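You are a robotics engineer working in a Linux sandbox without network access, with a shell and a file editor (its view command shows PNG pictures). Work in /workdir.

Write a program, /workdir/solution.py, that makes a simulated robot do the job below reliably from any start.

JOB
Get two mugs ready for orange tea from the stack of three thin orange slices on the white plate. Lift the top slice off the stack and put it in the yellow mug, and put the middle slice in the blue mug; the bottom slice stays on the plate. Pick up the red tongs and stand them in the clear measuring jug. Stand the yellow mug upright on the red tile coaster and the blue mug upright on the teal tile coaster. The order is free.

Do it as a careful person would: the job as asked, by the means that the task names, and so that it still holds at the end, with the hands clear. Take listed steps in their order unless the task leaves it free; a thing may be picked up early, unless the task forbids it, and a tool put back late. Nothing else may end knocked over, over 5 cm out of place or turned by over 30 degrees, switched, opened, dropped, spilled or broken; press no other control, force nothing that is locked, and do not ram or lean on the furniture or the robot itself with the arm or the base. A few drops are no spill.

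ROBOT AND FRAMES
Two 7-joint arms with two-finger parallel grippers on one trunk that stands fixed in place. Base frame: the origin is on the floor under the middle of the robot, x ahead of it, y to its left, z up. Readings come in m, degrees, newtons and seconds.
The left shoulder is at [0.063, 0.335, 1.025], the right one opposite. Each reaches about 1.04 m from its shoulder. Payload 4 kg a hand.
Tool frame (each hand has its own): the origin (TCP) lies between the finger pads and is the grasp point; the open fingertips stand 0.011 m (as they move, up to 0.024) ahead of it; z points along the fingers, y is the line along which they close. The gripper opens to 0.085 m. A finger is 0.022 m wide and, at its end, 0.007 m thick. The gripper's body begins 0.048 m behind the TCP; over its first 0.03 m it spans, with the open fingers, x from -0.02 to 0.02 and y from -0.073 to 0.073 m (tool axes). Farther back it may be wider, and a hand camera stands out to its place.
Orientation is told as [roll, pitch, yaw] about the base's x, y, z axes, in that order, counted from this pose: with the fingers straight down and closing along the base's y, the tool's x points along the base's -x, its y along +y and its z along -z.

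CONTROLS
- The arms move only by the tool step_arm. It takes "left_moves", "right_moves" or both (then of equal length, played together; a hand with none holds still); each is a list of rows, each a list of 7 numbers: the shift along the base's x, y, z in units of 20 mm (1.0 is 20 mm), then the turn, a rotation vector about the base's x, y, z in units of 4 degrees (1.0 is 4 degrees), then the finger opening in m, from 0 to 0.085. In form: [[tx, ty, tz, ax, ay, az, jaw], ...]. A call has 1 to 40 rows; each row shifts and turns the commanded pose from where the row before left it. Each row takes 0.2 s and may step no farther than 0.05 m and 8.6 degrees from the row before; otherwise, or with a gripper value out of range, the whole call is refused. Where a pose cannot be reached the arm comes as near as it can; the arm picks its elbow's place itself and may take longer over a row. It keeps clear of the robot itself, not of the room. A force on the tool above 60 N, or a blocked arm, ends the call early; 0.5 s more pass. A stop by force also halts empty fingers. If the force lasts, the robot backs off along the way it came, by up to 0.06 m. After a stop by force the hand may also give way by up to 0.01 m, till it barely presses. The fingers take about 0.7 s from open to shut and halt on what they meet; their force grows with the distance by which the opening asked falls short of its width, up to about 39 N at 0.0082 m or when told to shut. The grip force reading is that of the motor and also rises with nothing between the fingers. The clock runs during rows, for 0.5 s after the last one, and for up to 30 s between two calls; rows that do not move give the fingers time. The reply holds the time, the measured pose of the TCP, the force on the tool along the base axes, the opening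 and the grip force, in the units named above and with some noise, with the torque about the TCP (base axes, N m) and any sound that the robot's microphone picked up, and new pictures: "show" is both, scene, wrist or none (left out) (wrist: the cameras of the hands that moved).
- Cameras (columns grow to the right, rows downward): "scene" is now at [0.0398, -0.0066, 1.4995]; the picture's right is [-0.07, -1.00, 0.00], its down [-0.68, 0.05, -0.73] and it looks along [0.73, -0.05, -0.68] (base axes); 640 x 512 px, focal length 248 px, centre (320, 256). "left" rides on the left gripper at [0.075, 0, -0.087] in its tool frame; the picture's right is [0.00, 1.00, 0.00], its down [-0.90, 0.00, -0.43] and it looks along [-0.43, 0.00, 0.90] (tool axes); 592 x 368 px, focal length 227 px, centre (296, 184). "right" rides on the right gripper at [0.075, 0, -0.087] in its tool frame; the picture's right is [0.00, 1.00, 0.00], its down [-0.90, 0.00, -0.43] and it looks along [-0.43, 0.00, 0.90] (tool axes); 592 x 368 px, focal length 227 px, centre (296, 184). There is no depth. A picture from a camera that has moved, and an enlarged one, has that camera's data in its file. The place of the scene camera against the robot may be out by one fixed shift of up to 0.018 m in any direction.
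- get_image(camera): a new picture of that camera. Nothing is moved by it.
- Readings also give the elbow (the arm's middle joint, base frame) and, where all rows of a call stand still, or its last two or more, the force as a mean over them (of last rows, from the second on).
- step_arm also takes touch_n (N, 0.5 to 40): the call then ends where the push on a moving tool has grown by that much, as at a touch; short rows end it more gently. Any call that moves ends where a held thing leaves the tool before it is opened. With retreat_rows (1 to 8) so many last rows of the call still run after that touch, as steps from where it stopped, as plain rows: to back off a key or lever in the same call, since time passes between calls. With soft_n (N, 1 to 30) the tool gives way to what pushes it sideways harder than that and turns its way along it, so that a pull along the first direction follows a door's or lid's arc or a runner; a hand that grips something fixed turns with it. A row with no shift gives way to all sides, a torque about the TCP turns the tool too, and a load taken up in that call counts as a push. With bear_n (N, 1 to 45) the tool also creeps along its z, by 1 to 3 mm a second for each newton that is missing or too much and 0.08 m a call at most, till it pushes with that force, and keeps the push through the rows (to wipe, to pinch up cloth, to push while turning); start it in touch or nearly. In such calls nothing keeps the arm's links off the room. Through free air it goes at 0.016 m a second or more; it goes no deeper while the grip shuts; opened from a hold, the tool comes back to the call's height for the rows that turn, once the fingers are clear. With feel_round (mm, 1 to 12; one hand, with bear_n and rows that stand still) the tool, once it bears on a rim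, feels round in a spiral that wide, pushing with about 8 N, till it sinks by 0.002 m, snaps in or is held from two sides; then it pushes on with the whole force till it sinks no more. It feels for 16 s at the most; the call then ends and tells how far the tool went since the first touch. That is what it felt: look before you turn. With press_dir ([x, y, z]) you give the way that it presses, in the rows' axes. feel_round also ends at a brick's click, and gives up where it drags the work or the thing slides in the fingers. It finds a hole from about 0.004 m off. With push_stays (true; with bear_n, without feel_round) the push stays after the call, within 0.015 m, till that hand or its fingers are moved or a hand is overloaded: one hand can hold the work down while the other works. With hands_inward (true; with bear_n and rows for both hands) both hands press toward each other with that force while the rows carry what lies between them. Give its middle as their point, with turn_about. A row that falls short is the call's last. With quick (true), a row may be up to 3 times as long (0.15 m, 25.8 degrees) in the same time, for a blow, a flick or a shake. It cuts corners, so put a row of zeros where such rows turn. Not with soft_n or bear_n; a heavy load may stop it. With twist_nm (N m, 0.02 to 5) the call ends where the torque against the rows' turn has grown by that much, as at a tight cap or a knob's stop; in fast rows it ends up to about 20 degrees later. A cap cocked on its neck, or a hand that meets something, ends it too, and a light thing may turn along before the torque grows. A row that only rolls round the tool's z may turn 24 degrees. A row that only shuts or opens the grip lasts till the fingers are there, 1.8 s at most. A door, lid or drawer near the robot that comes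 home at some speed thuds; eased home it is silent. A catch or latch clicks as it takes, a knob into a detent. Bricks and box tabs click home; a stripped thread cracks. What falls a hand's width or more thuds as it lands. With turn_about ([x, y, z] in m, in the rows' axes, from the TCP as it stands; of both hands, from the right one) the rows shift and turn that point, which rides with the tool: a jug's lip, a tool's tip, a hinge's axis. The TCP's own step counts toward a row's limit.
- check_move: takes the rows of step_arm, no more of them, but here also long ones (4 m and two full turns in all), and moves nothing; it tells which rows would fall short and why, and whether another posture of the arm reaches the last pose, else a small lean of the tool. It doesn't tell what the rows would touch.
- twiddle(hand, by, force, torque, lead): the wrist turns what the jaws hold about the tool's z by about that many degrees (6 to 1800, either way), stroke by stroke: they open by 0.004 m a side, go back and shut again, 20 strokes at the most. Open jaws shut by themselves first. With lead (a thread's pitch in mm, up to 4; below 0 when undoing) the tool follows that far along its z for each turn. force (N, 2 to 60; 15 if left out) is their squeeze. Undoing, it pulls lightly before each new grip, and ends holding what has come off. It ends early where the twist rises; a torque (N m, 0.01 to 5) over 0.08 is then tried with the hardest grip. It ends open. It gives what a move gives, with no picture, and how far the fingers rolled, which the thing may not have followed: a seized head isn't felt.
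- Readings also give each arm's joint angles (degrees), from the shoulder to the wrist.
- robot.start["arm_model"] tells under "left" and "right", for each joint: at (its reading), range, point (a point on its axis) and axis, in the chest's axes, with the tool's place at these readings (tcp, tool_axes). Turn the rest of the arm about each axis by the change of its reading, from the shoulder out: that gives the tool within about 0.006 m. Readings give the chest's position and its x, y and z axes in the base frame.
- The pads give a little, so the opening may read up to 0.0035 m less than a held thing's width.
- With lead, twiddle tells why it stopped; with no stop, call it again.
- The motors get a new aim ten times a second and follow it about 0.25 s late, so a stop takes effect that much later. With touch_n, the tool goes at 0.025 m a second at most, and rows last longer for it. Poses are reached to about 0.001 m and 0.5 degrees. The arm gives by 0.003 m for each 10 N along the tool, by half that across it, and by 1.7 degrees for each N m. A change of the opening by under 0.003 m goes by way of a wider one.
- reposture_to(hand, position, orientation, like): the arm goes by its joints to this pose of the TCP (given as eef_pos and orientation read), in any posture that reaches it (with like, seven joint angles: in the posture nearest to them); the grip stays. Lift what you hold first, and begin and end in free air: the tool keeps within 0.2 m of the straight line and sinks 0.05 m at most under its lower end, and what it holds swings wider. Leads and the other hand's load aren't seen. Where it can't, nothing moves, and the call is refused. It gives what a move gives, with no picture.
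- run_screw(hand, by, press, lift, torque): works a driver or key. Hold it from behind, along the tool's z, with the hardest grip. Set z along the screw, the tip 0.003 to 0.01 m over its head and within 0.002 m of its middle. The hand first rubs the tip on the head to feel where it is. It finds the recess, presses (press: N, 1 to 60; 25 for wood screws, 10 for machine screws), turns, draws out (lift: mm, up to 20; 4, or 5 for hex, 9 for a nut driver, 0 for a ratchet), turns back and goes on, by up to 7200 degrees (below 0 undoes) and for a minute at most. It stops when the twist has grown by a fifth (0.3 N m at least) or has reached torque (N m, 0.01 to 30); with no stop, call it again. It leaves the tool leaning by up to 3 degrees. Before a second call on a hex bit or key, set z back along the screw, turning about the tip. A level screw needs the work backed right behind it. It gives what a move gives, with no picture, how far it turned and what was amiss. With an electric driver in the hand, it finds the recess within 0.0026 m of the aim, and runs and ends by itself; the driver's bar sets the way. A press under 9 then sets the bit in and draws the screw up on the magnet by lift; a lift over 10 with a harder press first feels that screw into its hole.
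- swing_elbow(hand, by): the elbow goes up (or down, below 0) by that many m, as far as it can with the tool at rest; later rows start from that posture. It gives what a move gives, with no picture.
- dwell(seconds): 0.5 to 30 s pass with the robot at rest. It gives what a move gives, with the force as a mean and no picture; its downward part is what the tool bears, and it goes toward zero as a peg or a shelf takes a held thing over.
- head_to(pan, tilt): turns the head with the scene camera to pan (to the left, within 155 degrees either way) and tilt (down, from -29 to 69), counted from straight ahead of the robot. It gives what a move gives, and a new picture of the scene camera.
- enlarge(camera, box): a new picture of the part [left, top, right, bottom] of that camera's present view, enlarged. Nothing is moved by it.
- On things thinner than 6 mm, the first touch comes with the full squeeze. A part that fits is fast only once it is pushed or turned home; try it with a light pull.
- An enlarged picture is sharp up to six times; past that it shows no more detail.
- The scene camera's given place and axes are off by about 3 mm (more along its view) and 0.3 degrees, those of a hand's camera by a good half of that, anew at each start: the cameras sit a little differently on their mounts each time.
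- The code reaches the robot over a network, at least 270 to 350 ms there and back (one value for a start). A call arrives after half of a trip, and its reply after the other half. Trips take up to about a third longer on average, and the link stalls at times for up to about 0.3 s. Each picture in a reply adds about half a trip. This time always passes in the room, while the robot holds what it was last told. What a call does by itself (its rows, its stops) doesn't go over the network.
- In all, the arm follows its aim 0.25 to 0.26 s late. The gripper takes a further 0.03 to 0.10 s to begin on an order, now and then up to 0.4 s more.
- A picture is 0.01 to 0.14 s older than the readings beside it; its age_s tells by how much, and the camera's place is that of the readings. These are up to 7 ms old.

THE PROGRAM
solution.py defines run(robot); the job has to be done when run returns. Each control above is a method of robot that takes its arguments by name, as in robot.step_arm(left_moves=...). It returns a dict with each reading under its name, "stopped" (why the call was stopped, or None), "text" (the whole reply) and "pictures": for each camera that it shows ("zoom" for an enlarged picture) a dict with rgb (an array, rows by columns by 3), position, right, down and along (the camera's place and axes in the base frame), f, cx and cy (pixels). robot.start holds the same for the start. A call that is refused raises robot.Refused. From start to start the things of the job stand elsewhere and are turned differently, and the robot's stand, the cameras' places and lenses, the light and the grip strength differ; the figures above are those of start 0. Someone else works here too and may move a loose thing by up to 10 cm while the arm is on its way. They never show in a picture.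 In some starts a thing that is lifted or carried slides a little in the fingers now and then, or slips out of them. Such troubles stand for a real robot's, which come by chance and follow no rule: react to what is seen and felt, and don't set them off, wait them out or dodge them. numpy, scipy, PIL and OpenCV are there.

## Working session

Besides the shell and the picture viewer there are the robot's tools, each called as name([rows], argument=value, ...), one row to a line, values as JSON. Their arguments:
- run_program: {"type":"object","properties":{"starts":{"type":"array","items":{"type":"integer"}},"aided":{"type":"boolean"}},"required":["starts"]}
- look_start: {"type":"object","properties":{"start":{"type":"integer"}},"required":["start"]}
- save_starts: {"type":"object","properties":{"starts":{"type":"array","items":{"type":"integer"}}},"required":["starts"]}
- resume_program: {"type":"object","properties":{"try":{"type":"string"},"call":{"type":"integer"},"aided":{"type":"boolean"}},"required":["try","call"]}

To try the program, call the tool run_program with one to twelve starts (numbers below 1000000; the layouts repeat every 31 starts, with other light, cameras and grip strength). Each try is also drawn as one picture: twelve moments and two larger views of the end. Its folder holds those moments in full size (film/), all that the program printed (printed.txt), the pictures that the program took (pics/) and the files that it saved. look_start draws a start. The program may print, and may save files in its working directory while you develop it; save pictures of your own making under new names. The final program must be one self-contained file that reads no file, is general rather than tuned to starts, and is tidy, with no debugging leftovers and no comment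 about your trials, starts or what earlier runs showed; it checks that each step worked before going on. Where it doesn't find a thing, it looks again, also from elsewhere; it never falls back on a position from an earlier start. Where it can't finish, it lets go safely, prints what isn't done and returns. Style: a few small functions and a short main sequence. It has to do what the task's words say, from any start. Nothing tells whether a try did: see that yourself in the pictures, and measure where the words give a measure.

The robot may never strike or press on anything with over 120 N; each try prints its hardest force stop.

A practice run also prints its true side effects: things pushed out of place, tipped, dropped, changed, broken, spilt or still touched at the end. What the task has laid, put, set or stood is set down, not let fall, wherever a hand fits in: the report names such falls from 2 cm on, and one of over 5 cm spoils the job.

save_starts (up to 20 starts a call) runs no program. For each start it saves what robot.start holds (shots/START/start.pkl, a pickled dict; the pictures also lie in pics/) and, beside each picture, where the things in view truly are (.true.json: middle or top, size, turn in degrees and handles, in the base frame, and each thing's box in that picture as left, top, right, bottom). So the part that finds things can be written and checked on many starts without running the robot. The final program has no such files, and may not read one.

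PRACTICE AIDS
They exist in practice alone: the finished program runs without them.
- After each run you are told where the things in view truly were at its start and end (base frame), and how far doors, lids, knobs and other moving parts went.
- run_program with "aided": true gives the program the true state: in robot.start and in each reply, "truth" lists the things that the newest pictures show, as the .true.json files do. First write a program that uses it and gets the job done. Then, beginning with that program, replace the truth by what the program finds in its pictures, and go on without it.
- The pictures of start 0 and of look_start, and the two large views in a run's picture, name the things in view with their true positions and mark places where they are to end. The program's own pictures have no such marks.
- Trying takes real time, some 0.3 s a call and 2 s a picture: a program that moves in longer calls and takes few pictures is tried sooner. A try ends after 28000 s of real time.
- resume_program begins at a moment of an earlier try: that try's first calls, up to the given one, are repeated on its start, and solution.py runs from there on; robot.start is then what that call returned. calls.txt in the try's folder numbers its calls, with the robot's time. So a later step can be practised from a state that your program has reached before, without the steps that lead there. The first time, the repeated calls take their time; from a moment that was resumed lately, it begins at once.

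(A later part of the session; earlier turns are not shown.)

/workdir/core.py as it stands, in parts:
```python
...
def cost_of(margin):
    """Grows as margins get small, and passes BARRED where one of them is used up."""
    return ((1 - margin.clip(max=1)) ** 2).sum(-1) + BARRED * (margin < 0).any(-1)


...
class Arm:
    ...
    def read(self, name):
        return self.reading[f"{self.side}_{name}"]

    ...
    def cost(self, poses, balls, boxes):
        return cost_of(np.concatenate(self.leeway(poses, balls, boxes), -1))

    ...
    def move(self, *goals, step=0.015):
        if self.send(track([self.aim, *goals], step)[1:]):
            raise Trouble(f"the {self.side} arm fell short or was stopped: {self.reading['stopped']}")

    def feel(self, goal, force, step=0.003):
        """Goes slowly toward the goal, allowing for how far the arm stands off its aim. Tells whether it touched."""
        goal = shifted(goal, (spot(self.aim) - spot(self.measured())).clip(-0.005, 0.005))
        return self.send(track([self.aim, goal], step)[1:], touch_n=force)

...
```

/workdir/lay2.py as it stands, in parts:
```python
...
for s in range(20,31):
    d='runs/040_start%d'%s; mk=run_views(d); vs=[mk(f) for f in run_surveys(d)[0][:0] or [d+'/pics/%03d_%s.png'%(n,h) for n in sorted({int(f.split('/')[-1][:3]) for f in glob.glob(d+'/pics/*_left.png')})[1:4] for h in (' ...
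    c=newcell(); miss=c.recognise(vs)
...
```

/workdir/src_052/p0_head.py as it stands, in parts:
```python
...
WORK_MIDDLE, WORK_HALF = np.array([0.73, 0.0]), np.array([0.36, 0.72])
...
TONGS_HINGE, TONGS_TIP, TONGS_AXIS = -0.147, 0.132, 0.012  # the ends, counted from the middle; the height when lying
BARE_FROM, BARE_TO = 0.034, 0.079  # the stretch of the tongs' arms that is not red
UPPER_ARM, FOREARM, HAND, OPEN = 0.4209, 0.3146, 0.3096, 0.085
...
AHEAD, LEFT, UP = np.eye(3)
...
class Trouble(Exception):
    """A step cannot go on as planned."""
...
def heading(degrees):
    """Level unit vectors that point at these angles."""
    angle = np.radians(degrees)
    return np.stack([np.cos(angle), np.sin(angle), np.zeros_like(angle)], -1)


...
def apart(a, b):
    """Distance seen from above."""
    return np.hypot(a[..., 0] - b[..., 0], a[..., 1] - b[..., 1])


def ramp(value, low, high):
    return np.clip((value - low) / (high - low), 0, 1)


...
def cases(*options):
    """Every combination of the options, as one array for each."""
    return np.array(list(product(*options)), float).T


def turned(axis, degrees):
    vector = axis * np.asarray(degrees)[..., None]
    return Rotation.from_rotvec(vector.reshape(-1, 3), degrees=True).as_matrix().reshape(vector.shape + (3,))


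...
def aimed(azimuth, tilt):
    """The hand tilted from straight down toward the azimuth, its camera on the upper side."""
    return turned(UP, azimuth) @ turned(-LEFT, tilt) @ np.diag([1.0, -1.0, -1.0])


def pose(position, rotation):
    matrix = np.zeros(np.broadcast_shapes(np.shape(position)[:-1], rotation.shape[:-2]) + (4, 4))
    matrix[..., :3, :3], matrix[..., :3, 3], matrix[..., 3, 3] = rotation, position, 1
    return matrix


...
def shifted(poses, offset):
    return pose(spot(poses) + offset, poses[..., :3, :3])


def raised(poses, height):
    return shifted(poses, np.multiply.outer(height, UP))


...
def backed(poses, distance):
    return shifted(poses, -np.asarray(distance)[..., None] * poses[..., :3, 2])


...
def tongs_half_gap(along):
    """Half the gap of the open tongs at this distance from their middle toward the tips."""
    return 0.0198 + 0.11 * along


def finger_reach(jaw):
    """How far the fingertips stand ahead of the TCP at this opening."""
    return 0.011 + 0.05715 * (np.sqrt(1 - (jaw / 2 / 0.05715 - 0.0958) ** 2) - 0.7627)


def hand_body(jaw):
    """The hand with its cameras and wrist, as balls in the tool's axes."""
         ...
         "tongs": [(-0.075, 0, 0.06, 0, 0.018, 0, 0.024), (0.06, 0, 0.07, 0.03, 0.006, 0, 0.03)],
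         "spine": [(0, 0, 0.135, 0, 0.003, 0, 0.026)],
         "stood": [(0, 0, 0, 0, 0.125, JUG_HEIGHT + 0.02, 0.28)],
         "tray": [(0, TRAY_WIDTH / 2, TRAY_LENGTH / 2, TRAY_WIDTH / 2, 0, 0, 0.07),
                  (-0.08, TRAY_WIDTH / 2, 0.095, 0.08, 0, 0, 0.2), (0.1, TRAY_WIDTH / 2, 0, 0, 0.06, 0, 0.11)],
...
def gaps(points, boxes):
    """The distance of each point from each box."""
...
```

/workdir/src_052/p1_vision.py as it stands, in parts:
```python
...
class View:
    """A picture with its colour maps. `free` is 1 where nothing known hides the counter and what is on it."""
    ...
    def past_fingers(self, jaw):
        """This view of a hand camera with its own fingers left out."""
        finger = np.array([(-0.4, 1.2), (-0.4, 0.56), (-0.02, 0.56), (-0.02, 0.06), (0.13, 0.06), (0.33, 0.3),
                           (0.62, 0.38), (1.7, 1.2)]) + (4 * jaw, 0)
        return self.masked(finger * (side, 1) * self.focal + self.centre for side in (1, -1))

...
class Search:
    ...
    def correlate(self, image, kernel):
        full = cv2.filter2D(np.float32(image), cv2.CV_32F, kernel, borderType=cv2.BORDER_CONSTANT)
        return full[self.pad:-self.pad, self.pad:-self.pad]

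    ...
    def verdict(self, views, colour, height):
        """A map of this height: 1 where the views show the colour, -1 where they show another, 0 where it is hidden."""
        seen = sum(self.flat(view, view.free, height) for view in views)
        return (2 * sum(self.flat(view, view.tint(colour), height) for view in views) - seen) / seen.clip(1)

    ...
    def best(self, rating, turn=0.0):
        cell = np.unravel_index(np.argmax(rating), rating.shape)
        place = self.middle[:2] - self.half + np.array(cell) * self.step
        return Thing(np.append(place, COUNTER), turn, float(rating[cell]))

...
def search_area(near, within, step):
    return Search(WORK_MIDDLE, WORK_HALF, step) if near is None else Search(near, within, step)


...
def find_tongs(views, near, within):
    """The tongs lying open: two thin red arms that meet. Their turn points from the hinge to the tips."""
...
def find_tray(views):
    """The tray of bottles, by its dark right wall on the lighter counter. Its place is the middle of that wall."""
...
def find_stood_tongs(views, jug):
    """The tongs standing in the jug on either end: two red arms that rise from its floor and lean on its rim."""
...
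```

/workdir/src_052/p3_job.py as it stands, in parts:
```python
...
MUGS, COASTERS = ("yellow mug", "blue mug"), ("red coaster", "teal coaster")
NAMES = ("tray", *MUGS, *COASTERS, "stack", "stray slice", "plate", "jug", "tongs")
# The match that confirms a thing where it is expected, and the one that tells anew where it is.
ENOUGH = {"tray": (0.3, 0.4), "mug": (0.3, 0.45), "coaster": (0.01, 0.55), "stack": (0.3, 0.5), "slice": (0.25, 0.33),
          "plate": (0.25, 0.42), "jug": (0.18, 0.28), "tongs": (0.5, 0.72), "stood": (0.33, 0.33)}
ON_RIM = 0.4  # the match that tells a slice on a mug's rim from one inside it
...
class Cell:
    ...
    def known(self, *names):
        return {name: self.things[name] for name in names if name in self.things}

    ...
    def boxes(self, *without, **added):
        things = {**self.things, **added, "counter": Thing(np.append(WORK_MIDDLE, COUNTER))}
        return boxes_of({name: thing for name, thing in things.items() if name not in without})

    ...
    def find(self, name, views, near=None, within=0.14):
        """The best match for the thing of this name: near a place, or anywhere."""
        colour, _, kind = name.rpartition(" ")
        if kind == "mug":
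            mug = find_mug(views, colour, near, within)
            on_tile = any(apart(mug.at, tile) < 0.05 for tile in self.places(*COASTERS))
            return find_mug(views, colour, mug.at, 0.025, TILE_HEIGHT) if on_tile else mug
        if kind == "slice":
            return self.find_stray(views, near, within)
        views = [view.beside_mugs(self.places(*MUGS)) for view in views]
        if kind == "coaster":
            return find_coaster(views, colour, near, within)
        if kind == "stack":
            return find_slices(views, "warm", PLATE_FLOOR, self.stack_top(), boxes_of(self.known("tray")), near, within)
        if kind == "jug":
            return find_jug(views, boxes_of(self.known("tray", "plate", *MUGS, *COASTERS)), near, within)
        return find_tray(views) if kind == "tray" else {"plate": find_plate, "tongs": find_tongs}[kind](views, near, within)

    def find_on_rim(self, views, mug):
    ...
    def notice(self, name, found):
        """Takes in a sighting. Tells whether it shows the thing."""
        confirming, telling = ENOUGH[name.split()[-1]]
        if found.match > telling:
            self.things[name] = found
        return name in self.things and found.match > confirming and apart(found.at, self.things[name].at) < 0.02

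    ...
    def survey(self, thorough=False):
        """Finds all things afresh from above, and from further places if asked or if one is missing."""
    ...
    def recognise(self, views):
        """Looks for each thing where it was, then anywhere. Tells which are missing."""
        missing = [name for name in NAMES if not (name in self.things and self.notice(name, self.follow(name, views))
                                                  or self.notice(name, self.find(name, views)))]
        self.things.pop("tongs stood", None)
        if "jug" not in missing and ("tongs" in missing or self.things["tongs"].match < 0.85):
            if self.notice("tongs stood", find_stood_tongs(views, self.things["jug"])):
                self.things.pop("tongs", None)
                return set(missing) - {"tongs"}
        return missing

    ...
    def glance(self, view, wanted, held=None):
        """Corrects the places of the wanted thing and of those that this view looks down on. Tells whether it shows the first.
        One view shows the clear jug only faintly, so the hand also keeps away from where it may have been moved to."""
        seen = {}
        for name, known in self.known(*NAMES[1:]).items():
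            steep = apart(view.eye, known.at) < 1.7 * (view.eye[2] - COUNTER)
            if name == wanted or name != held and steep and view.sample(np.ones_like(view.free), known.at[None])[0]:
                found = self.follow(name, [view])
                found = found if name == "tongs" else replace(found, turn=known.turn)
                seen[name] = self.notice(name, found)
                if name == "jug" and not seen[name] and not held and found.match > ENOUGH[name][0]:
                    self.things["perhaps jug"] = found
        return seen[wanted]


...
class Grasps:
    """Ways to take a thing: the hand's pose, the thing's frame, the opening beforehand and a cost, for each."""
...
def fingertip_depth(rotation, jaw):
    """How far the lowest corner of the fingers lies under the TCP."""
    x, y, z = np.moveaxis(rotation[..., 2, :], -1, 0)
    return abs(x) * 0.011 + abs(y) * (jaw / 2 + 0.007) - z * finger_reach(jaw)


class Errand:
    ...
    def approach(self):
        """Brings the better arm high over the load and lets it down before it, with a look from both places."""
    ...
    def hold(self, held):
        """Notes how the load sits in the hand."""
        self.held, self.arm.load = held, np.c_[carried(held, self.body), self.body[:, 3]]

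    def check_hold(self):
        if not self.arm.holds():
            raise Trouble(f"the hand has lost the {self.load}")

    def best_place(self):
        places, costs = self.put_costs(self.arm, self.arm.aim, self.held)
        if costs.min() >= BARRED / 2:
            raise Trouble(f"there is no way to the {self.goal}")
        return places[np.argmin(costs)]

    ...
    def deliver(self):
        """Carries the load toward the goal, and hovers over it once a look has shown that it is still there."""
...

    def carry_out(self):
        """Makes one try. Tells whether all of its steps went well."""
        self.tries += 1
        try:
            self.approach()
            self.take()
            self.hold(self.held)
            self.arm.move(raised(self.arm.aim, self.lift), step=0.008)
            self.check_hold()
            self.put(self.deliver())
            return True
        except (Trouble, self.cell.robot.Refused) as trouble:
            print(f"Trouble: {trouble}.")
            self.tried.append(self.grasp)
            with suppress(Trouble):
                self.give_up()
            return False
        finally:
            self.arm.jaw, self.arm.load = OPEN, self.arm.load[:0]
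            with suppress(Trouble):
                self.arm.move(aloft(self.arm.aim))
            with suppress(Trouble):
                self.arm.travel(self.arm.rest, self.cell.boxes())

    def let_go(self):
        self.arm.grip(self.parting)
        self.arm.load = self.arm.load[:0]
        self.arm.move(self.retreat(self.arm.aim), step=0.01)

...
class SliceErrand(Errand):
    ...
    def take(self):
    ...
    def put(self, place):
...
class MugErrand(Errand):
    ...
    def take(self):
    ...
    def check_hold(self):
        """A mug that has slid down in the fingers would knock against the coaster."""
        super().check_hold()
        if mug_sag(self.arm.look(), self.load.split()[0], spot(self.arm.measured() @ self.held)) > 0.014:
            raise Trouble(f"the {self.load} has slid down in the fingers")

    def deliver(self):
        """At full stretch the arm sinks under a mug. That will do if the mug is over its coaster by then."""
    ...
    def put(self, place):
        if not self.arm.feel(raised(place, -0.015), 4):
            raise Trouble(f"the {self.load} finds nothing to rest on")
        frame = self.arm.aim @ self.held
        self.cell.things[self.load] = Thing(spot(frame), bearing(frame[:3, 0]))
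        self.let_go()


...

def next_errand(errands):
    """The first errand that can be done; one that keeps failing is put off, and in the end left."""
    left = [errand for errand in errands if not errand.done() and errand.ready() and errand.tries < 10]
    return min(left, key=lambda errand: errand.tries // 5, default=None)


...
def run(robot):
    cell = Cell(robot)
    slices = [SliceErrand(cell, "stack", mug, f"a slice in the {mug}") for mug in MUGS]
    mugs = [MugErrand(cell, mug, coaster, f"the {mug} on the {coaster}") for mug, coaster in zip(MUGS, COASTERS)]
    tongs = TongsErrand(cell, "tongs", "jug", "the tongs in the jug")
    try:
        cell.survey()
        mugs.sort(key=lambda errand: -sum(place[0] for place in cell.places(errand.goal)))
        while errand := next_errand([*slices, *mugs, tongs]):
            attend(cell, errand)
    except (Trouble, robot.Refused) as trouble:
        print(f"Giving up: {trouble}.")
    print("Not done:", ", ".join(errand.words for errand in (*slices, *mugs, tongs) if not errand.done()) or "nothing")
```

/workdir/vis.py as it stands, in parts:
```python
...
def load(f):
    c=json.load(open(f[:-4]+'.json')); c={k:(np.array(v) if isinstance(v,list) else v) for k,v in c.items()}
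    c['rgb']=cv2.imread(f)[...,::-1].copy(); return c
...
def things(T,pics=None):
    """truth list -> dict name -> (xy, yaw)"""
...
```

```bash
cd /workdir && cat src/p2_arm.py; cat src/dev.py; cat mk.sh rs.sh
```

```text
# ---------------------------------------------------------------- the arms

# Two poses of the left hand with their joint angles: out of the way, and ahead of the shoulder.
REST, REST_JOINTS = pose((0.5, 0.85, 1.22), aimed(50, 55)), [-50, 15, 0, 81, 0, 29, 0]
FRONT, FRONT_JOINTS = pose((0.46, 0.34, 1.25), aimed(0, 8)), [0, 10, 0, 59, 0, 103, 0]
MIRROR = np.diag([1.0, -1.0, 1.0, 1.0])


def margins(centres, radii, boxes):
    """The room between some balls and each box: below 0 they touch, from 1 on there is plenty."""
    return ((gaps(centres, boxes) - radii[..., None]).min(-2) - 0.001) / 0.03


def cost_of(margin):
    """Grows as margins get small, and passes BARRED where one of them is used up."""
    return ((1 - margin.clip(max=1)) ** 2).sum(-1) + BARRED * (margin < 0).any(-1)


def fall_risk(places, boxes):
    """How bad it would be to lose a load at these places: high up, near the counter's edge or over something tall."""
    under = places * (1, 1, 0) + (COUNTER + 0.05) * UP
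    edge = (abs(places[..., 0] - WORK_MIDDLE[0]) - 0.23).clip(0)
    return 1.5 * (places[..., 2] - COUNTER) + 30 * edge + 2.5 * ramp(-gaps(under, boxes), -0.04, 0).sum(-1)


def swing_risk(places, load, boxes):
    """How bad it would be if a long load swung down in the fingers at these places."""
    length = (np.linalg.norm(load[:, :3], axis=1) + load[:, 3]).max()
    lowest = np.maximum(places - length * UP, (-np.inf, -np.inf, COUNTER + 0.05))
    return 20 * ramp(-gaps(lowest, boxes), -0.036, 0).sum(-1) if length > 0.12 else 0


def plain_ways(start, goal):
    """Ways with two stops between start and goal: over things, and round them."""
    level, pull = cases(np.arange(0.95, 1.36, 0.05), (0.0, 0.06, 0.14))
    over = [raised(pulled, (level - spot(pulled)[:, 2]).clip(0))
            for pulled in (backed(end, pull * (spot(end)[2] < level)) for end in (start, goal))]
    share, *aside = cases((0.0, 0.3), *[(-0.18, -0.11, -0.05, 0, 0.05, 0.11, 0.18)] * 2)
    across = heading(bearing(spot(goal) - spot(start)) + 90)
    around = [shifted(blend(start, goal, s), a[:, None] * across) for s, a in zip((share, 1 - share), aside)]
    return np.stack(np.broadcast_arrays(start, *map(np.concatenate, zip(over, around)), goal), 1)


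def varied(way, chance, count=120):
    """This way, and others with its inner stops shifted and turned."""
    shift, turn = chance.normal(size=(2, count, 4, 3)) * np.outer(np.linspace(0, 1, count), (0, 1, 1, 0))[..., None]
    return pose(spot(way) + 0.09 * shift, turned(turn, 25) @ way[:, :3, :3])


class Arm:
    """One arm with its hand camera. `aim` is the commanded pose, `load` what the hand holds (balls, tool axes)."""
    DOWN = np.diag([-1.0, 1.0, -1.0])  # the tool's axes at which its orientation reads zero

    def __init__(self, robot, side):
        self.robot, self.side, self.reading = robot, side, robot.start
        self.shoulder = np.array([0.063, 0.335 if side == "left" else -0.335, 1.025])
        self.rest, self.front = (p if side == "left" else MIRROR @ p @ MIRROR for p in (REST, FRONT))
        self.aim, self.jaw, self.load = self.measured(), OPEN, np.zeros((0, 4))
        self.cast = self.camera = None

    def read(self, name):
        return self.reading[f"{self.side}_{name}"]

    def measured(self):
        turn = Rotation.from_euler("xyz", self.read("orientation"), degrees=True).as_matrix()
        return pose(self.read("eef_pos"), turn @ self.DOWN)

    def limits(self, poses):
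        """Margins to the limits of reach and wrist, and points along the arm with its elbow up. A plumb upper arm
        and a straight wrist count as limits, since the arm swings wildly there."""
        fingers = poses[..., :3, 2]
        wrist = spot(poses) - HAND * fingers
        reach = np.linalg.norm(wrist - self.shoulder, axis=-1, keepdims=True)
        outward = unit(wrist - self.shoulder)
        hinge = unit(np.cross(UP, outward))
        along = ((UPPER_ARM ** 2 - FOREARM ** 2 + reach ** 2) / (2 * reach)).clip(max=UPPER_ARM)
        elbow = self.shoulder + along * outward + np.sqrt(UPPER_ARM ** 2 - along ** 2) * np.cross(outward, hinge)
        forearm = unit(wrist - elbow)
        bend_axis = unit(np.cross(forearm, fingers))

        def angle(start, end, axis):
            return np.degrees(np.arctan2((np.cross(start, end) * axis).sum(-1), (start * end).sum(-1)))
        bend, roll = angle(forearm, fingers, bend_axis), angle(bend_axis, -poses[..., :3, 1], fingers)
        twist = (angle(hinge, bend_axis, forearm) + roll + 180) % 360 - 180
        twist = np.maximum(abs(twist), abs(roll) * (bend > 35))
        lean = ((elbow - self.shoulder) * np.cross(hinge, UP)).sum(-1)
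        room = [(0.718 - reach[..., 0]) / 0.04, (apart(wrist, self.shoulder) - 0.1) / 0.08, lean.clip(0) / 0.08,
                (reach[..., 0] - 0.3) / 0.05, (113 - bend) / 15, *[bend / 40] * 4, (160 - twist) / 80]
        links = [wrist, (2 * wrist + elbow) / 3, (wrist + 2 * elbow) / 3, elbow, (2 * elbow + self.shoulder) / 3]
        return np.stack(room, -1), np.stack(links, -2)

    def leeway(self, poses, balls, boxes):
        """Margins to the arm's limits, and from the boxes to the arm and to these balls, which ride with the tool."""
        room, links = self.limits(poses)
        return room, np.minimum(margins(carried(poses, balls), balls[..., 3], boxes), margins(links, np.full(5, 0.06), boxes))

    def cost(self, poses, balls, boxes):
        return cost_of(np.concatenate(self.leeway(poses, balls, boxes), -1))

    def send(self, poses, jaws=None, **options):
        """Steps through the poses, one a row. Tells whether the arm was stopped or fell short."""
        rows = rows_through(np.concatenate([self.aim[None], poses]), self.jaw if jaws is None else jaws)
        self.aim, self.jaw = poses[-1], rows[-1, -1]
        for first in range(0, len(rows), 40):
            self.reading = self.robot.step_arm(**{f"{self.side}_moves": rows[first:first + 40].tolist()}, **options)
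            if self.reading["stopped"] or "out of reach" in self.reading["text"]:
                self.aim = self.measured()
                return True
        return False

    def move(self, *goals, step=0.015):
        if self.send(track([self.aim, *goals], step)[1:]):
            raise Trouble(f"the {self.side} arm fell short or was stopped: {self.reading['stopped']}")

    def feel(self, goal, force, step=0.003):
        """Goes slowly toward the goal, allowing for how far the arm stands off its aim. Tells whether it touched."""
        goal = shifted(goal, (spot(self.aim) - spot(self.measured())).clip(-0.005, 0.005))
        return self.send(track([self.aim, goal], step)[1:], touch_n=force)

    def grip(self, jaw):
        """Sets the opening and tells the width reached."""
        self.send(np.stack([self.aim] * 2), jaw)
        return self.read("width")

    def holds(self):
        return self.read("width") > 0.004 and self.read("gripper_force") > 0.45

    def way_costs(self, ways, boxes):
        """The cost of each way, and whether it is free: well clear of all things, or as clear as one of its ends."""
        poses = blend(ways[:, :-1, None], ways[:, 1:, None], np.linspace(0, 1, 18)).reshape(len(ways), -1, 4, 4)
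        lengths = np.linalg.norm(np.diff(spot(ways), axis=1), axis=-1)
        room, clear = self.leeway(poses, np.vstack([hand_body(self.jaw), self.load]), boxes)
        spare = np.concatenate([room, clear - 0.9], -1)
        lack = (spare[:, [0, -1]].min(1, keepdims=True).clip(max=0) - 0.1 - spare).clip(0).sum(-1)
        strain = cost_of(np.concatenate([room, clear], -1).clip(0)) + BARRED * (lack + (lack > 0))
        risk = fall_risk(spot(poses), boxes) + swing_risk(spot(poses), self.load, boxes) if len(self.load) else 0
        return ((strain + risk + 0.1) * np.repeat(lengths + 0.1, 18, 1)).sum(1), ~lack.any(1)

    def route(self, goal, boxes):
        """The stops of the cheapest way to the goal. The way to rest is taken even if it is tight."""
        if np.allclose(self.aim, goal):
            return goal[None]
        ways, chance = plain_ways(self.aim, goal), np.random.default_rng(0)
        for _ in range(8):
            costs, free = self.way_costs(ways, boxes)
            best = np.argmin(costs)
            if free[best]:
                return ways[best, 1:]
            ways = varied(ways[best], chance)
        if goal is not self.rest:
            raise Trouble(f"the {self.side} arm finds no free way")
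        return ways[0, 1:]

    def travel(self, goal, boxes):
        self.move(*self.route(goal, boxes), step=0.022 if len(self.load) else 0.04)

    def raise_elbow(self):
        with suppress(self.robot.Refused):
            self.reading = self.robot.swing_elbow(hand=self.side, by=0.2)

    def unwind(self, goal, joints):
        """Goes by the joints to this pose and posture, or else straight to the pose."""
        orientation = Rotation.from_matrix(goal[:3, :3] @ self.DOWN).as_euler("xyz", degrees=True)
        try:
            self.reading = self.robot.reposture_to(hand=self.side, position=spot(goal).tolist(),
                                                   orientation=orientation.tolist(), like=joints)
            self.aim = goal
        except self.robot.Refused:
            self.move(goal, step=0.04)

    def view(self, reading):
        """The hand camera's view in this reading. The first one also measures the camera's place and colour cast."""
        self.reading = reading
        picture, tool = reading["pictures"][self.side], self.measured()
        if self.camera is None:
            first = View(picture)
            self.cast, self.camera = first.cast, camera_shift([first], [tool])
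        return View(picture, tool[:3, :3] @ self.camera, self.cast).past_fingers(self.jaw)

    def look(self):
        if self.send(self.aim[None], show="wrist"):
            raise Trouble(f"the {self.side} arm was stopped: {self.reading['stopped']}")
        return self.view(self.reading).without((self.measured(), self.load))




# ================================================================ development wrapper (not part of the final program)
import time as _time, traceback as _tb, json as _json
CLOCK_CAP = 1000
def _log(*a):
    open("log.txt", "a").write(" ".join(str(x) for x in a) + "\n")
def _r(v, k=1000): return "[" + " ".join("%.0f" % (k * x) if k == 1 else "%.1f" % (k * x) for x in np.ravel(v)) + "]"
class _Cap(Exception): pass
class _Proxy:
    def __init__(s, robot):
        s.r = robot; s.start = robot.start; s.Refused = robot.Refused; s.aided = "truth" in robot.start; s.known = []; s.n = 0; s.clock = 0; s.truth(robot.start)
    def truth(s, o, side=None):
        for t in o.get("truth", []):
            if not any(n in t["name"] for n in ("mug", "slice", "coaster", "jug", "tongs", "plate")) or "rattan" in t["name"] or "drawer" in t["name"]: continue
            same = [k for k in s.known if k["name"] == t["name"]]
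            d = [np.linalg.norm(np.subtract(k["centre"], t["centre"])) + abs(k.get("tilt", 0) - t.get("tilt", 0)) / 1000 for k in same]
            if not d or min(d) > 0.0019:
                extra = ""
                if side:
                    M = pose(o[side + "_eef_pos"], Rotation.from_euler("xyz", o[side + "_orientation"], degrees=True).as_matrix() @ np.diag([-1., 1, -1]))
                    c = (np.linalg.inv(M) @ np.append(t["centre"], 1))[:3]
                    extra = "tool " + _r(c) if np.linalg.norm(c) < .2 else "dist %.2f" % np.linalg.norm(c)
                _log("      T", t["name"], t["centre"], "yaw", t.get("yaw"), "tilt", t.get("tilt"), t.get("foot_top_z"), extra)
                cap = {"orange slice": 3, "mug": 2, "tile coaster": 2}.get(t["name"], 1)
                now = [u["centre"] for u in o["truth"] if u["name"] == t["name"]]
                if len(same) >= cap:
                    gone = [k for k in same if not any(np.linalg.norm(np.subtract(k["centre"], c)) < .0019 for c in now)] or same
                    s.known.remove(min(gone, key=lambda k: np.linalg.norm(np.subtract(k["centre"], t["centre"]))))
                s.known.append(t)
    def step_arm(s, **kw):
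        if s.clock > CLOCK_CAP: raise _Cap()
        side = "left" if "left_moves" in kw else "right"; rows = np.array(kw[side + "_moves"]); s.n += 1
        arm = [a for a in _ARMS if a.side == side][0]
        o = s.r.step_arm(**kw); s.clock = o["clock"]
        notes = [l for l in o["text"].split("\n") if "out of reach" in l or "sound" in l or "heard" in l]
        if "left_moves" in kw and "right_moves" in kw:
            _log(s.n, "t%.0f" % o["clock"], "both", len(rows), o["left_eef_pos"], o["right_eef_pos"], "J", _r(o["left_joint angles"], 1), _r(o["right_joint angles"], 1), (o["stopped"] or "")[:110], *notes)
        else:
            _log(s.n, "t%.0f" % o["clock"], side[0], len(rows), "touch" if "touch_n" in kw else "look" if "show" in kw else "", np.round(o[side + "_eef_pos"], 3), "err", _r(o[side + "_eef_pos"] - spot(arm.aim)), "jaw %.3f w %.4f g %.1f" % (rows[-1, -1], o[side + "_width"], o[side + "_gripper_force"]), "F", _r(o[side + "_force"], 1), "J", _r(o[side + "_joint angles"], 1), (o["stopped"] or "")[:110], *notes)
        s.truth(o, side); return o
    def __getattr__(s, name):
        def call(**kw):
            s.n += 1
            try: o = getattr(s.r, name)(**kw)
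            except s.Refused as e:
                _log(s.n, name, kw.get("hand"), "REFUSED stopped", str(e)[:160]); raise
            h = kw.get("hand")
            _log(s.n, "t%.0f" % o.get("clock", 0), name, h, *(("J", _r(o[h + "_joint angles"], 1), o[h + "_eef_pos"]) if h else ()), o.get("stopped") or ""); s.truth(o); return o
        return call
_ARMS = []
def _wrap(cls, name, after=None, before=None):
    f = getattr(cls, name)
    def g(self, *a, **k):
        if before: before(self, *a, **k)
        t = _time.process_time(); o = f(self, *a, **k)
        if after: after(self, o, _time.process_time() - t, *a, **k)
        return o
    setattr(cls, name, g)
def _desc(p):
    z = p[:3, 2]; return "%s az%.0f t%.0f xaz%.0f" % (np.round(spot(p), 3), bearing(z), np.degrees(np.arccos(np.clip(-z[2], -1, 1))), bearing(p[:3, 0]))
_wrap(Arm, "__init__", lambda s, o, t, *a: _ARMS.append(s))
_wrap(Cell, "find", lambda s, o, t, name, views, near=None, within=0: _log("    F", name, np.round(o.at, 4), "%.0f m%.2f" % (o.turn, o.match), "" if near is None else "d" + _r(o.at - near), "%.1fs" % t) if o.match > .1 or len(views) > 2 else None)
_wrap(Errand, "plan", lambda s, o, t, arm, keep=None: _log("  PLAN", arm.side, "%.2f" % o[0], _desc(o[1]), "%.1fs" % t))
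_wrap(Errand, "best_place", lambda s, o, t: _log("  PLACE", _desc(o), "%.1fs" % t))
_wrap(Errand, "carry_out", lambda s, o, t: _log("END", o), lambda s: _log("ERRAND", s.words))
_wrap(Cell, "survey", None, lambda s, *a, **k: _log("SURVEY", k))
_wrap(Trouble, "__init__", None, lambda s, *a: _log("TROUBLE", *a))
_wrap(SliceErrand, "feel_top", lambda s, o, t, *a: _log("  TOP %.4f" % o, np.round(a[0][:2], 4)))
def _logged(name, text):
    f = globals()[name]
    def g(*a, **k):
        o = f(*a, **k); _log("  V", name, text(o)); return o
    globals()[name] = g
_logged("find_stood_tongs", lambda o: "%.2f" % o.match)
_logged("rim_match", lambda o: "%.2f" % o)
_logged("mug_sag", lambda o: "%.3f" % o)
_logged("ruddiness", lambda o: "%.2f" % o)
_run = run
def run(robot):
    open("log.txt", "w")
    try: _run(_Proxy(robot))
    except BaseException as e:
        if not isinstance(e, Exception): raise
        _log(_tb.format_exc()); print(_tb.format_exc()[-600:] if not isinstance(e, _Cap) else "cap")
_TO = []
_wrap(TongsErrand, "check_hold", lambda s, o, t: _log("  HOLD m%.2f pitch %.0f" % (s.match, np.degrees(np.arcsin(s.held[2, 0])))))
def fit_tongs(view, frame, spread, _f=fit_tongs):
    import pickle
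    if _TO and _TO[-1]["eye"] is view.eye: return _f(view, frame, spread)
    t = _time.process_time(); o = _f(view, frame, spread); _log("  V fit_tongs", spread, "%.3f m%.2f" % o, "%.2fs" % (_time.process_time() - t))
    _TO.append(dict(red=view.colour["red"].astype(np.float16), free=view.free.astype(np.float16), eye=view.eye, matrix=view.matrix, centre=view.centre, focal=view.focal, frame=frame, spread=spread, o=o,
                    truth=[x for a in _ARMS if spread == spread for x in a.reading.get("truth", []) if "tongs" in x["name"] and a.reading["clock"] == max(b.reading["clock"] for b in _ARMS)]))
    pickle.dump(_TO, open("to.pkl", "wb")); return o
#!/bin/sh
cat src/p0_head.py src/p1_vision.py src/p2_arm.py src/p3_job.py > core.py
if [ "$1" = dev ]; then cat core.py src/dev.py > solution.py; elif [ "$1" = final ]; then cp core.py solution.py; fi
#!/bin/sh
# usage: rs.sh "filled list" "python extra"   -> solution.py for resume_program
./mk.sh dev
cat >> solution.py <<F

_wrap(Cell, "__init__", lambda s, o, t, *a: s.filled.update([$1]))
$2
_run2 = run
def run(robot):
    robot.start.setdefault("pictures", {}).update(robot.get_image(camera="scene")["pictures"])
    _run2(robot)
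F
```

```bash
cd /workdir && cat ed.py && python - <<'EOF'
def sub(f,a,b):
    s=open(f).read(); assert s.count(a)==1,(a,s.count(a)); open(f,'w').write(s.replace(a,b))
sub('src/p0_head.py','''         "spine": [(0, 0, 0.135, 0, 0.003, 0, 0.026)],
''','''         "spine": [(0, 0, 0.135, 0, 0.003, 0, 0.026)],
         "side": [(-0.05, 0, 0.085, 0, 0.012, 0, 0.05), (0.08, 0, 0.036, 0, 0.016, 0, 0.074)],
''')
sub('src/p1_vision.py','''def fit_tongs(view''','''def find_tongs_on_side(views, near, within):
    """The tongs lying with one arm above the other: broad red stretches on the counter and over it."""
    search = replace(search_area(near, within, 0.004), reach=-TONGS_HINGE)
    stretches = ((-0.11, -0.04), (-0.04, BARE_FROM), (BARE_TO, TONGS_TIP))
    verdicts = [np.mean([search.verdict(views, "red", 0.004 + gap) for gap in (0, 2 * tongs_half_gap(np.mean(ends)))], 0)
                for ends in stretches]

    def rate(turn):
        x, y = search.turned(TONGS_TIP, turn)
        strips = [(x > start) & (x < end) & (abs(y) < 0.008) for start, end in stretches]
        return np.mean([search.correlate(verdict, strip / strip.sum()) for verdict, strip in zip(verdicts, strips)], 0)

    return max((search.best(rate(turn), turn) for turn in np.arange(-180, 180, 3.0)), key=lambda found: found.match)


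def fit_tongs(view''')
J='src/p3_job.py'
sub(J,'''"tongs": (0.5, 0.72), "stood": (0.33, 0.33)}''','''"tongs": (0.5, 0.72), "stood": (0.33, 0.33), "side": (0.25, 0.5)}''')
sub(J,'''        return find_tray(views) if kind == "tray" else {"plate": find_plate, "tongs": find_tongs}[kind](views, near, within)
''','''        if kind == "tray":
            return find_tray(views)
        return {"plate": find_plate, "tongs": find_tongs, "side": find_tongs_on_side}[kind](views, near, within)
''')
sub(J,'''        self.things.pop("tongs stood", None)
        if "jug" not in missing and ("tongs" in missing or self.things["tongs"].match < 0.85):
            if self.notice("tongs stood", find_stood_tongs(views, self.things["jug"])):
''','''        self.things.pop("tongs stood", None)
        self.things.pop(ON_SIDE, None)
        if "jug" not in missing and ("tongs" in missing or self.things["tongs"].match < 0.85):
            if (self.notice("tongs stood", find_stood_tongs(views, self.things["jug"]))
                    or self.notice(ON_SIDE, self.find(ON_SIDE, views))):
''')
sub(J,'''"plate", "jug", "tongs")
# The match''','''"plate", "jug", "tongs")
ON_SIDE = "tongs on their side"
# The match''')
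sub(J,'self.known(*NAMES[1:]).items()','self.known(*NAMES[1:], wanted).items()')
sub(J,'''    def carry_out(self):
        """Makes one try. Tells whether all of its steps went well."""
        self.tries += 1
        try:
            self.approach()
            self.take()
            self.hold(self.held)
            self.arm.move(raised(self.arm.aim, self.lift), step=0.008)
            self.check_hold()
            self.put(self.deliver())
''','''    def handle(self):
        self.take()
        self.hold(self.held)
        self.arm.move(raised(self.arm.aim, self.lift), step=0.008)
        self.check_hold()
        self.put(self.deliver())

    def carry_out(self):
        """Makes one try. Tells whether all of its steps went well."""
        self.tries += 1
        try:
            self.approach()
            self.handle()
''')
sub(J,'''def next_errand(errands):''','''class TippingErrand(Errand):
    """Tongs that have fallen on their side are not taken, but tipped flat with the shut fingers."""
    parting, lift, stroke = 0.0, 0.0, 0.075

    def done(self):
        return self.load not in self.cell.things

    def standoff(self, poses):
        return backed(poses, 0.13)

    def grasps(self):
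        """The fingers start beside the upper arm and push it to where there is more room."""
        side, azimuth, tilt = cases((90, -90), range(-180, 180, 15), range(0, 61, 15))
        tongs, rotation = self.cell.things[self.load], aimed(azimuth, tilt)
        start, fallen = (tongs.at + offset * heading(tongs.turn + side) for offset in (-0.045, 0.05))
        poses = pose(start - finger_reach(0.0) * rotation[..., 2] * (1, 1, 0), rotation)
        crowding = cost_of(ramp(gaps(fallen, self.cell.boxes(self.load, "counter")), 0, 0.15))
        costs = 5 * (crowding + apart(fallen, WORK_MIDDLE)) + tilt / 40
        return Grasps(raised(poses, 0.03 + fingertip_depth(rotation, 0.0)), pose(start, turned(UP, tongs.turn + side)),
                      np.zeros(len(tilt)), costs)

    def boxes_at_load(self):
        return self.cell.boxes()

    def put_costs(self, arm, start, held):
        ends = shifted(start, self.stroke * (start @ held)[..., :3, 0])[..., None, :, :]
        return ends, arm.cost(ends, hand_body(0.0), self.cell.boxes(self.load))

    def handle(self):
        if self.arm.feel(self.grasp, 3, 0.005):
            raise Trouble("a finger came down on the tongs")
        self.arm.feel(self.best_place(), 5)
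        self.let_go()


def next_errand(errands):''')
sub(J,'''    try:
        cell.survey()
''','''    tipping = TippingErrand(cell, ON_SIDE, "jug", "the tongs laid flat")
    try:
        cell.survey()
''')
sub(J,'next_errand([*slices, *mugs, tongs])','next_errand([*slices, *mugs, tipping, tongs])')
EOF
sed -n 200,215p src/p0_head.py; ./rs.sh '*MUGS' '' && cat > side_h.py <<'EOF'
import glob,json,sys,time,cv2,numpy as np
from core import *
def pic(f):
    j=json.load(open(f[:-4]+'.json')); j['rgb']=cv2.imread(f)[...,::-1]; return j
def surveys(run):
    ns=sorted(int(f.split('/')[-1][:3]) for f in glob.glob(run+'/pics/*_left.png') if glob.glob(f.replace('left','right')))[1:]
    groups=[]
    for n in ns:
        if groups and n-groups[-1][-1]<=6: groups[-1].append(n)
        else: groups.append([n])
    cast={s:View(pic(f'{run}/pics/{ns[0]:03d}_{s}.png')).cast for s in('left','right')}
    for g in groups: yield g,[View(pic(f'{run}/pics/{n:03d}_{s}.png'),0.0,cast[s]).past_fingers(OPEN) for n in g for s in('left','right')]
for run in sys.argv[1:]:
    S=list(surveys(run)); out=[]
    for g,v in (S[0],S[-2],S[-1]):
        t=time.time(); o=find_tongs_on_side(v,None,0); t=time.time()-t
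        out.append('%d: %.2f %s %.0f (flat %.2f)'%(g[0],o.match,np.round(o.at[:2],3),o.turn,find_tongs(v,None,0).match))
    print(run[-3:],*out,'%.1fs'%t,flush=True)
EOF
(timeout 100 python side_h.py runs/052_start34[7689] runs/052_start35[0-3] & timeout 100 python side_h.py runs/051_start33[4-9] runs/051_start34[45]; wait)
```

```text
def sub(path, pairs):
    s=open(path).read()
    for a,b in pairs:
        assert s.count(a)==1,(path,a,s.count(a))
        s=s.replace(a,b)
    open(path,'w').write(s)
def boxes_of(things):
    """The things' boxes, as rows of x, y, cosine, sine, half x, half y, rounding, bottom, top."""
    rows = []
    for name, thing in things.items():
        ahead, left = heading(thing.turn), heading(thing.turn + 90)
        for x, y, *sides, bottom, top in BOXES[name.split()[-1]]:
            middle = thing.at + x * ahead + y * left
            rows.append((*middle[:2], *ahead[:2], *sides, middle[2] + bottom, middle[2] + top))
    return np.array(rows, np.float32).reshape(-1, 9)


def gaps(points, boxes):
    """The distance of each point from each box."""
    x, y, cosine, sine, half_x, half_y, rounding, bottom, top = boxes.T
    points = points.astype(np.float32)
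    dx, dy, z = points[..., :1] - x, points[..., 1:2] - y, points[..., 2:]
346 5: -0.01 [0.746 0.28 ] -153 (flat 0.94) 153: -0.02 [0.746 0.28 ] -153 (flat 0.94) 189: -0.48 [0.434 0.28 ] -102 (flat 0.39) 1.7s
334 5: -0.14 [ 0.69  -0.008] 63 (flat 0.97) 172: -0.24 [0.738 0.168] -117 (flat 0.96) 214: -0.48 [0.486 0.02 ] 84 (flat 0.53) 1.7s
335 5: -0.06 [0.75  0.272] 15 (flat 0.96) 152: -0.07 [0.75  0.272] 15 (flat 0.96) 188: -0.52 [0.37  0.484] 138 (flat 0.62) 1.7s
347 5: 0.05 [0.75  0.236] -177 (flat 0.94) 253: 0.03 [0.75  0.236] -177 (flat 0.94) 279: 0.77 [0.774 0.164] -177 (flat 0.69) 1.8s
336 5: -0.21 [0.642 0.304] 84 (flat 0.94) 190: -0.20 [0.642 0.304] 84 (flat 0.94) 225: -0.23 [0.374 0.488] -39 (flat 0.47) 1.8s
348 5: -0.08 [ 0.642 -0.012] 171 (flat 0.97) 153: -0.07 [ 0.642 -0.012] 171 (flat 0.97) 189: -0.53 [0.538 0.416] -147 (flat 0.36) 1.8s
349 5: 0.17 [0.79  0.316] -147 (flat 0.95) 152: 0.18 [0.79  0.316] -147 (flat 0.95) 188: -0.18 [0.426 0.296] -78 (flat 0.61) 1.8s
337 5: -0.18 [0.75  0.236] 153 (flat 0.95) 174: -0.24 [0.698 0.204] 132 (flat 0.97) 216: -0.53 [ 0.87  -0.112] 66 (flat 0.43) 1.9s
350 5: 0.19 [0.738 0.292] 0 (flat 0.93) 152: 0.17 [0.738 0.292] 0 (flat 0.93) 188: 0.06 [0.426 0.628] -66 (flat 0.73) 1.7s
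338 5: -0.08 [0.602 0.244] -168 (flat 0.93) 206: -0.15 [0.522 0.22 ] 177 (flat 0.96) 247: 0.00 [0.458 0.632] -72 (flat 0.74) 1.7s
351 5: -0.12 [0.714 0.128] -54 (flat 0.98) 152: -0.14 [0.714 0.124] -51 (flat 0.98) 188: -0.46 [0.37  0.512] 171 (flat 0.46) 1.4s
339 5: -0.11 [0.802 0.124] 156 (flat 0.97) 152: -0.09 [0.802 0.124] 156 (flat 0.97) 188: -0.32 [0.498 0.488] -87 (flat 0.52) 1.4s
352 5: -0.15 [0.826 0.164] 123 (flat 0.86) 158: -0.26 [0.786 0.148] 102 (flat 0.90) 194: -0.57 [0.37  0.512] -3 (flat 0.42) 1.3s
344 5: -0.07 [0.662 0.06 ] 93 (flat 0.93) 324: -0.08 [0.554 0.392] 81 (flat 0.93) 364: 0.39 [0.414 0.556] -63 (flat 0.77) 1.3s
353 5: -0.03 [0.706 0.248] -57 (flat 0.98) 152: -0.03 [0.706 0.248] -57 (flat 0.98) 188: -0.56 [0.494 0.28 ] -96 (flat 0.60) 1.3s
345 5: -0.28 [0.966 0.26 ] -153 (flat 0.90) 152: -0.28 [0.966 0.26 ] -153 (flat 0.90) 188: -0.48 [0.498 0.052] 90 (flat 0.55) 1.2s
```

resume_program(try="052_start347", call=230, aided=true)

```text
start 347: the program ran to its end; ended at 893 s after 72 calls; force stops 0; side effects: none; picture: runs/053_start347/film.png
truly, at the start (base frame, m): orange slice middle [0.56, -0.461, 0.9], turned 90.0 degrees; mug middle [0.511, -0.052, 0.92], turned -70.0 degrees; orange slice middle [0.56, -0.461, 0.892], turned 90.0 degrees; mug middle [0.477, -0.231, 0.92], turned -44.0 degrees; tongs middle [0.748, 0.238, 0.89], turned 177.0 degrees; measuring jug middle [0.52, 0.136, 0.947], turned -89.0 degrees; tile coaster middle [0.677, -0.241, 0.879], turned 55.0 degrees; tile coaster middle [0.844, -0.119, 0.879], turned 34.0 degrees
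truly, at the end (base frame, m): mug middle [0.683, -0.258, 0.928], turned -74.0 degrees; mug middle [0.861, -0.121, 0.928], turned -4.0 degrees; tongs middle [0.538, 0.12, 1.007], turned -88.0 degrees; measuring jug middle [0.52, 0.136, 0.947], turned -89.0 degrees; tile coaster middle [0.677, -0.241, 0.879], turned 55.0 degrees; tile coaster middle [0.844, -0.119, 0.879], turned 34.0 degrees; coffee bag middle [0.62, -0.99, 0.937], turned 75.0 degrees; repellent bottle middle [0.58, 0.635, 0.953], turned 16.0 degrees; candle jar lid middle [0.675, 0.62, 0.97], turned 90.0 degrees; hand gel bottle middle [0.585, 0.56, 0.975], turned -18.0 degrees; citronella candle jar middle [0.675, 0.62, 0.925], turned 90.0 degrees; tea tin lid middle [0.652, 0.54, 0.948], turned 90.0 degrees
truly, parts that move: cutlery top drawer slides from 0 (shut) to 425 (open) mm: 0 at the start, 0 to 0 on the way, 0 at the end; plate drawer slides from 0 (shut) to 425 (open) mm: 0 at the start, 0 to 0 on the way, 0 at the end; linen top drawer slides from 0 (shut) to 425 (open) mm: 0 at the start, 0 to 0 on the way, 0 at the end
Not done: the yellow mug on the red coaster, the blue mug on the teal coaster
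```

```bash
cd /workdir && grep -E "coaster" runs/053_start347/log.txt | grep " F " | head -4; grep -v -E " F (tray|yellow|blue|red|teal|stack|stray|plate|jug)" runs/053_start347/log.txt | sed -n '/ERRAND the tongs laid/,/ERRAND the tongs in/p' | cut -c1-200; ls runs/053_start347/pics | grep png | tr '\n' ' '
```

```text
    F red coaster [ 0.678 -0.241  0.875] 54 m0.40  0.1s
    F teal coaster [ 0.845 -0.119  0.875] 34 m0.43  0.1s
    F red coaster [ 0.678 -0.241  0.875] 54 m0.36  0.1s
    F teal coaster [ 0.845 -0.119  0.875] 34 m0.44  0.1s
ERRAND the tongs laid flat
  PLAN left 1.45 [0.766 0.212 0.931] az-30 t15 xaz-30 0.0s
  PLAN right 2.31 [0.768 0.104 0.93 ] az60 t45 xaz60 0.0s
12 t701 reposture_to left J [-47 16 3 80 -2 29 1] [0.4997, 0.8499, 1.2197] 
13 t706 l 21  [0.738 0.226 1.058] err [0.9 -3.1 -2.3] jaw 0.000 w 0.0003 g 32.6 F [-0 0 -1] J [-0 47 -20 37 10 83 18] 
14 t708 swing_elbow left J [5 46 -4 38 -3 83 23] [0.7378, 0.2261, 1.0582] 
15 t709 l 1 look [0.738 0.226 1.058] err [0.7 -2.7 -1.9] jaw 0.000 w 0.0003 g 32.0 F [-1 -0 1] J [5 46 -4 38 -3 83 23] 
    F tongs on their side [0.774 0.168 0.875] -177 m0.86 d[0.0 4.0 0.0] 0.3s
  PLAN left 1.46 [0.766 0.216 0.931] az-30 t15 xaz-30 0.0s
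16 t711 l 3 touch [0.737 0.235 1.058] err [0.5 -0.9 -1.0] jaw 0.000 w 0.0003 g 31.9 F [-0 -0 -2] J [4 45 -2 39 -5 83 24] 
17 t712 l 1 look [0.737 0.234 1.058] err [0.5 -1.1 -0.9] jaw 0.000 w 0.0003 g 32.4 F [0 -1 -0] J [4 45 -2 39 -5 83 24] 
    F tongs on their side [0.774 0.168 0.875] -177 m0.88 d[0.0 0.0 0.0] 0.3s
  PLAN left 1.46 [0.766 0.216 0.931] az-30 t15 xaz-30 0.0s
18 t719 l 28 touch [0.767 0.216 0.931] err [1.0 -1.1 -1.2] jaw 0.000 w 0.0003 g 31.8 F [0 -0 0] J [6 52 -2 48 -5 67 24] 
  PLACE [0.77  0.142 0.932] az-30 t15 xaz-30 0.0s
19 t725 l 26 touch [0.768 0.141 0.931] err [-0.3 -2.4 -2.3] jaw 0.000 w 0.0003 g 31.4 F [0 0 -0] J [13 55 -1 42 -4 69 18] 
      T tongs [0.783, 0.113, 0.89] yaw -168.0 tilt 0 [0.875, 0.905] tool [15.0 17.0 46.6]
20 t727 l 2  [0.768 0.141 0.931] err [-0.2 -2.2 -2.2] jaw 0.000 w 0.0003 g 32.3 F [0 -1 0] J [13 55 -1 42 -4 69 18] 
21 t730 l 14  [0.739 0.159 1.057] err [-0.5 -1.6 -2.0] jaw 0.000 w 0.0003 g 32.6 F [-0 1 0] J [12 48 -1 32 -4 85 17] 
22 t732 l 2  [0.74  0.158 1.059] err [0.3 -2.2 -1.4] jaw 0.085 w 0.0852 g 0.0 F [-0 0 -1] J [12 49 -1 32 -4 86 18] 
23 t738 l 22  [0.5   0.848 1.221] err [-0.5 -1.6 1.4] jaw 0.085 w 0.0852 g 0.0 F [0 -0 0] J [-35 16 20 80 -14 30 10] 
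END True
SURVEY {'thorough': False}
24 t742 reposture_to left J [-1 9 1 59 -0 104 2] [0.4604, 0.3399, 1.2501] 
25 t747 reposture_to right J [-4 9 -3 60 0 103 1] [0.4597, -0.34, 1.2498] 
26 t749 both 2 [0.4606, 0.3402, 1.25] [0.4597, -0.3401, 1.2498] J [-1 9 1 59 -0 104 2] [-4 9 -3 60 0 104 1] 
27 t751 both 7 [0.5692, 0.1895, 1.2598] [0.5695, -0.1896, 1.2599] J [17 21 -4 44 8 97 -18] [17 21 -4 44 8 97 -18] 
28 t754 both 6 [0.7092, 0.2605, 1.2607] [0.7104, -0.261, 1.2609] J [7 23 -2 50 7 70 -9] [7 23 -2 50 7 70 -9] 
29 t758 both 18 [0.5005, 0.8507, 1.2211] [0.5011, -0.8493, 1.218] J [-37 16 18 80 -12 30 9] [-36 16 18 81 -12 30 9] 
    F tongs [0.7802 0.1262 0.875 ] -168 m0.97  0.5s
30 t765 reposture_to left J [-3 9 -1 59 0 104 2] [0.4599, 0.3401, 1.2499] 
31 t769 reposture_to right J [-3 9 -2 60 -0 103 1] [0.4602, -0.3399, 1.2498] 
32 t772 both 7 [0.48, 0.149, 1.2485] [0.4778, -0.1499, 1.2508] J [21 17 -10 49 8 105 -27] [20 17 -10 49 8 105 -27] 
33 t775 both 11 [0.6211, 0.46, 1.2502] [0.6198, -0.4612, 1.2507] J [-18 20 -0 50 -8 84 16] [-18 20 -0 51 -8 84 17] 
34 t779 both 13 [0.4989, 0.85, 1.2195] [0.5008, -0.8485, 1.2198] J [-38 16 16 80 -11 30 8] [-38 16 16 81 -11 30 8] 
    F tongs [0.7812 0.1247 0.875 ] -169 m0.95 d[1.0 -1.5 0.0] 0.1s
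ERRAND the tongs in the jug
277_scene.png 280_left.png 280_right.png 281_left.png 281_right.png 282_left.png 282_right.png 287_left.png 287_right.png 288_left.png 288_right.png 293_left.png 295_left.png 305_left.png 305_right.png 306_left.png 306_right.png 307_left.png 307_right.png 312_left.png 312_right.png 313_left.png 313_right.png 318_left.png 320_left.png 322_left.png 328_left.png 330_left.png 331_left.png 333_left.png 335_zoom.png 345_left.png 345_right.png 346_left.png 346_right.png 347_left.png 347_right.png 351_left.png 351_right.png 352_left.png 352_right.png 
```

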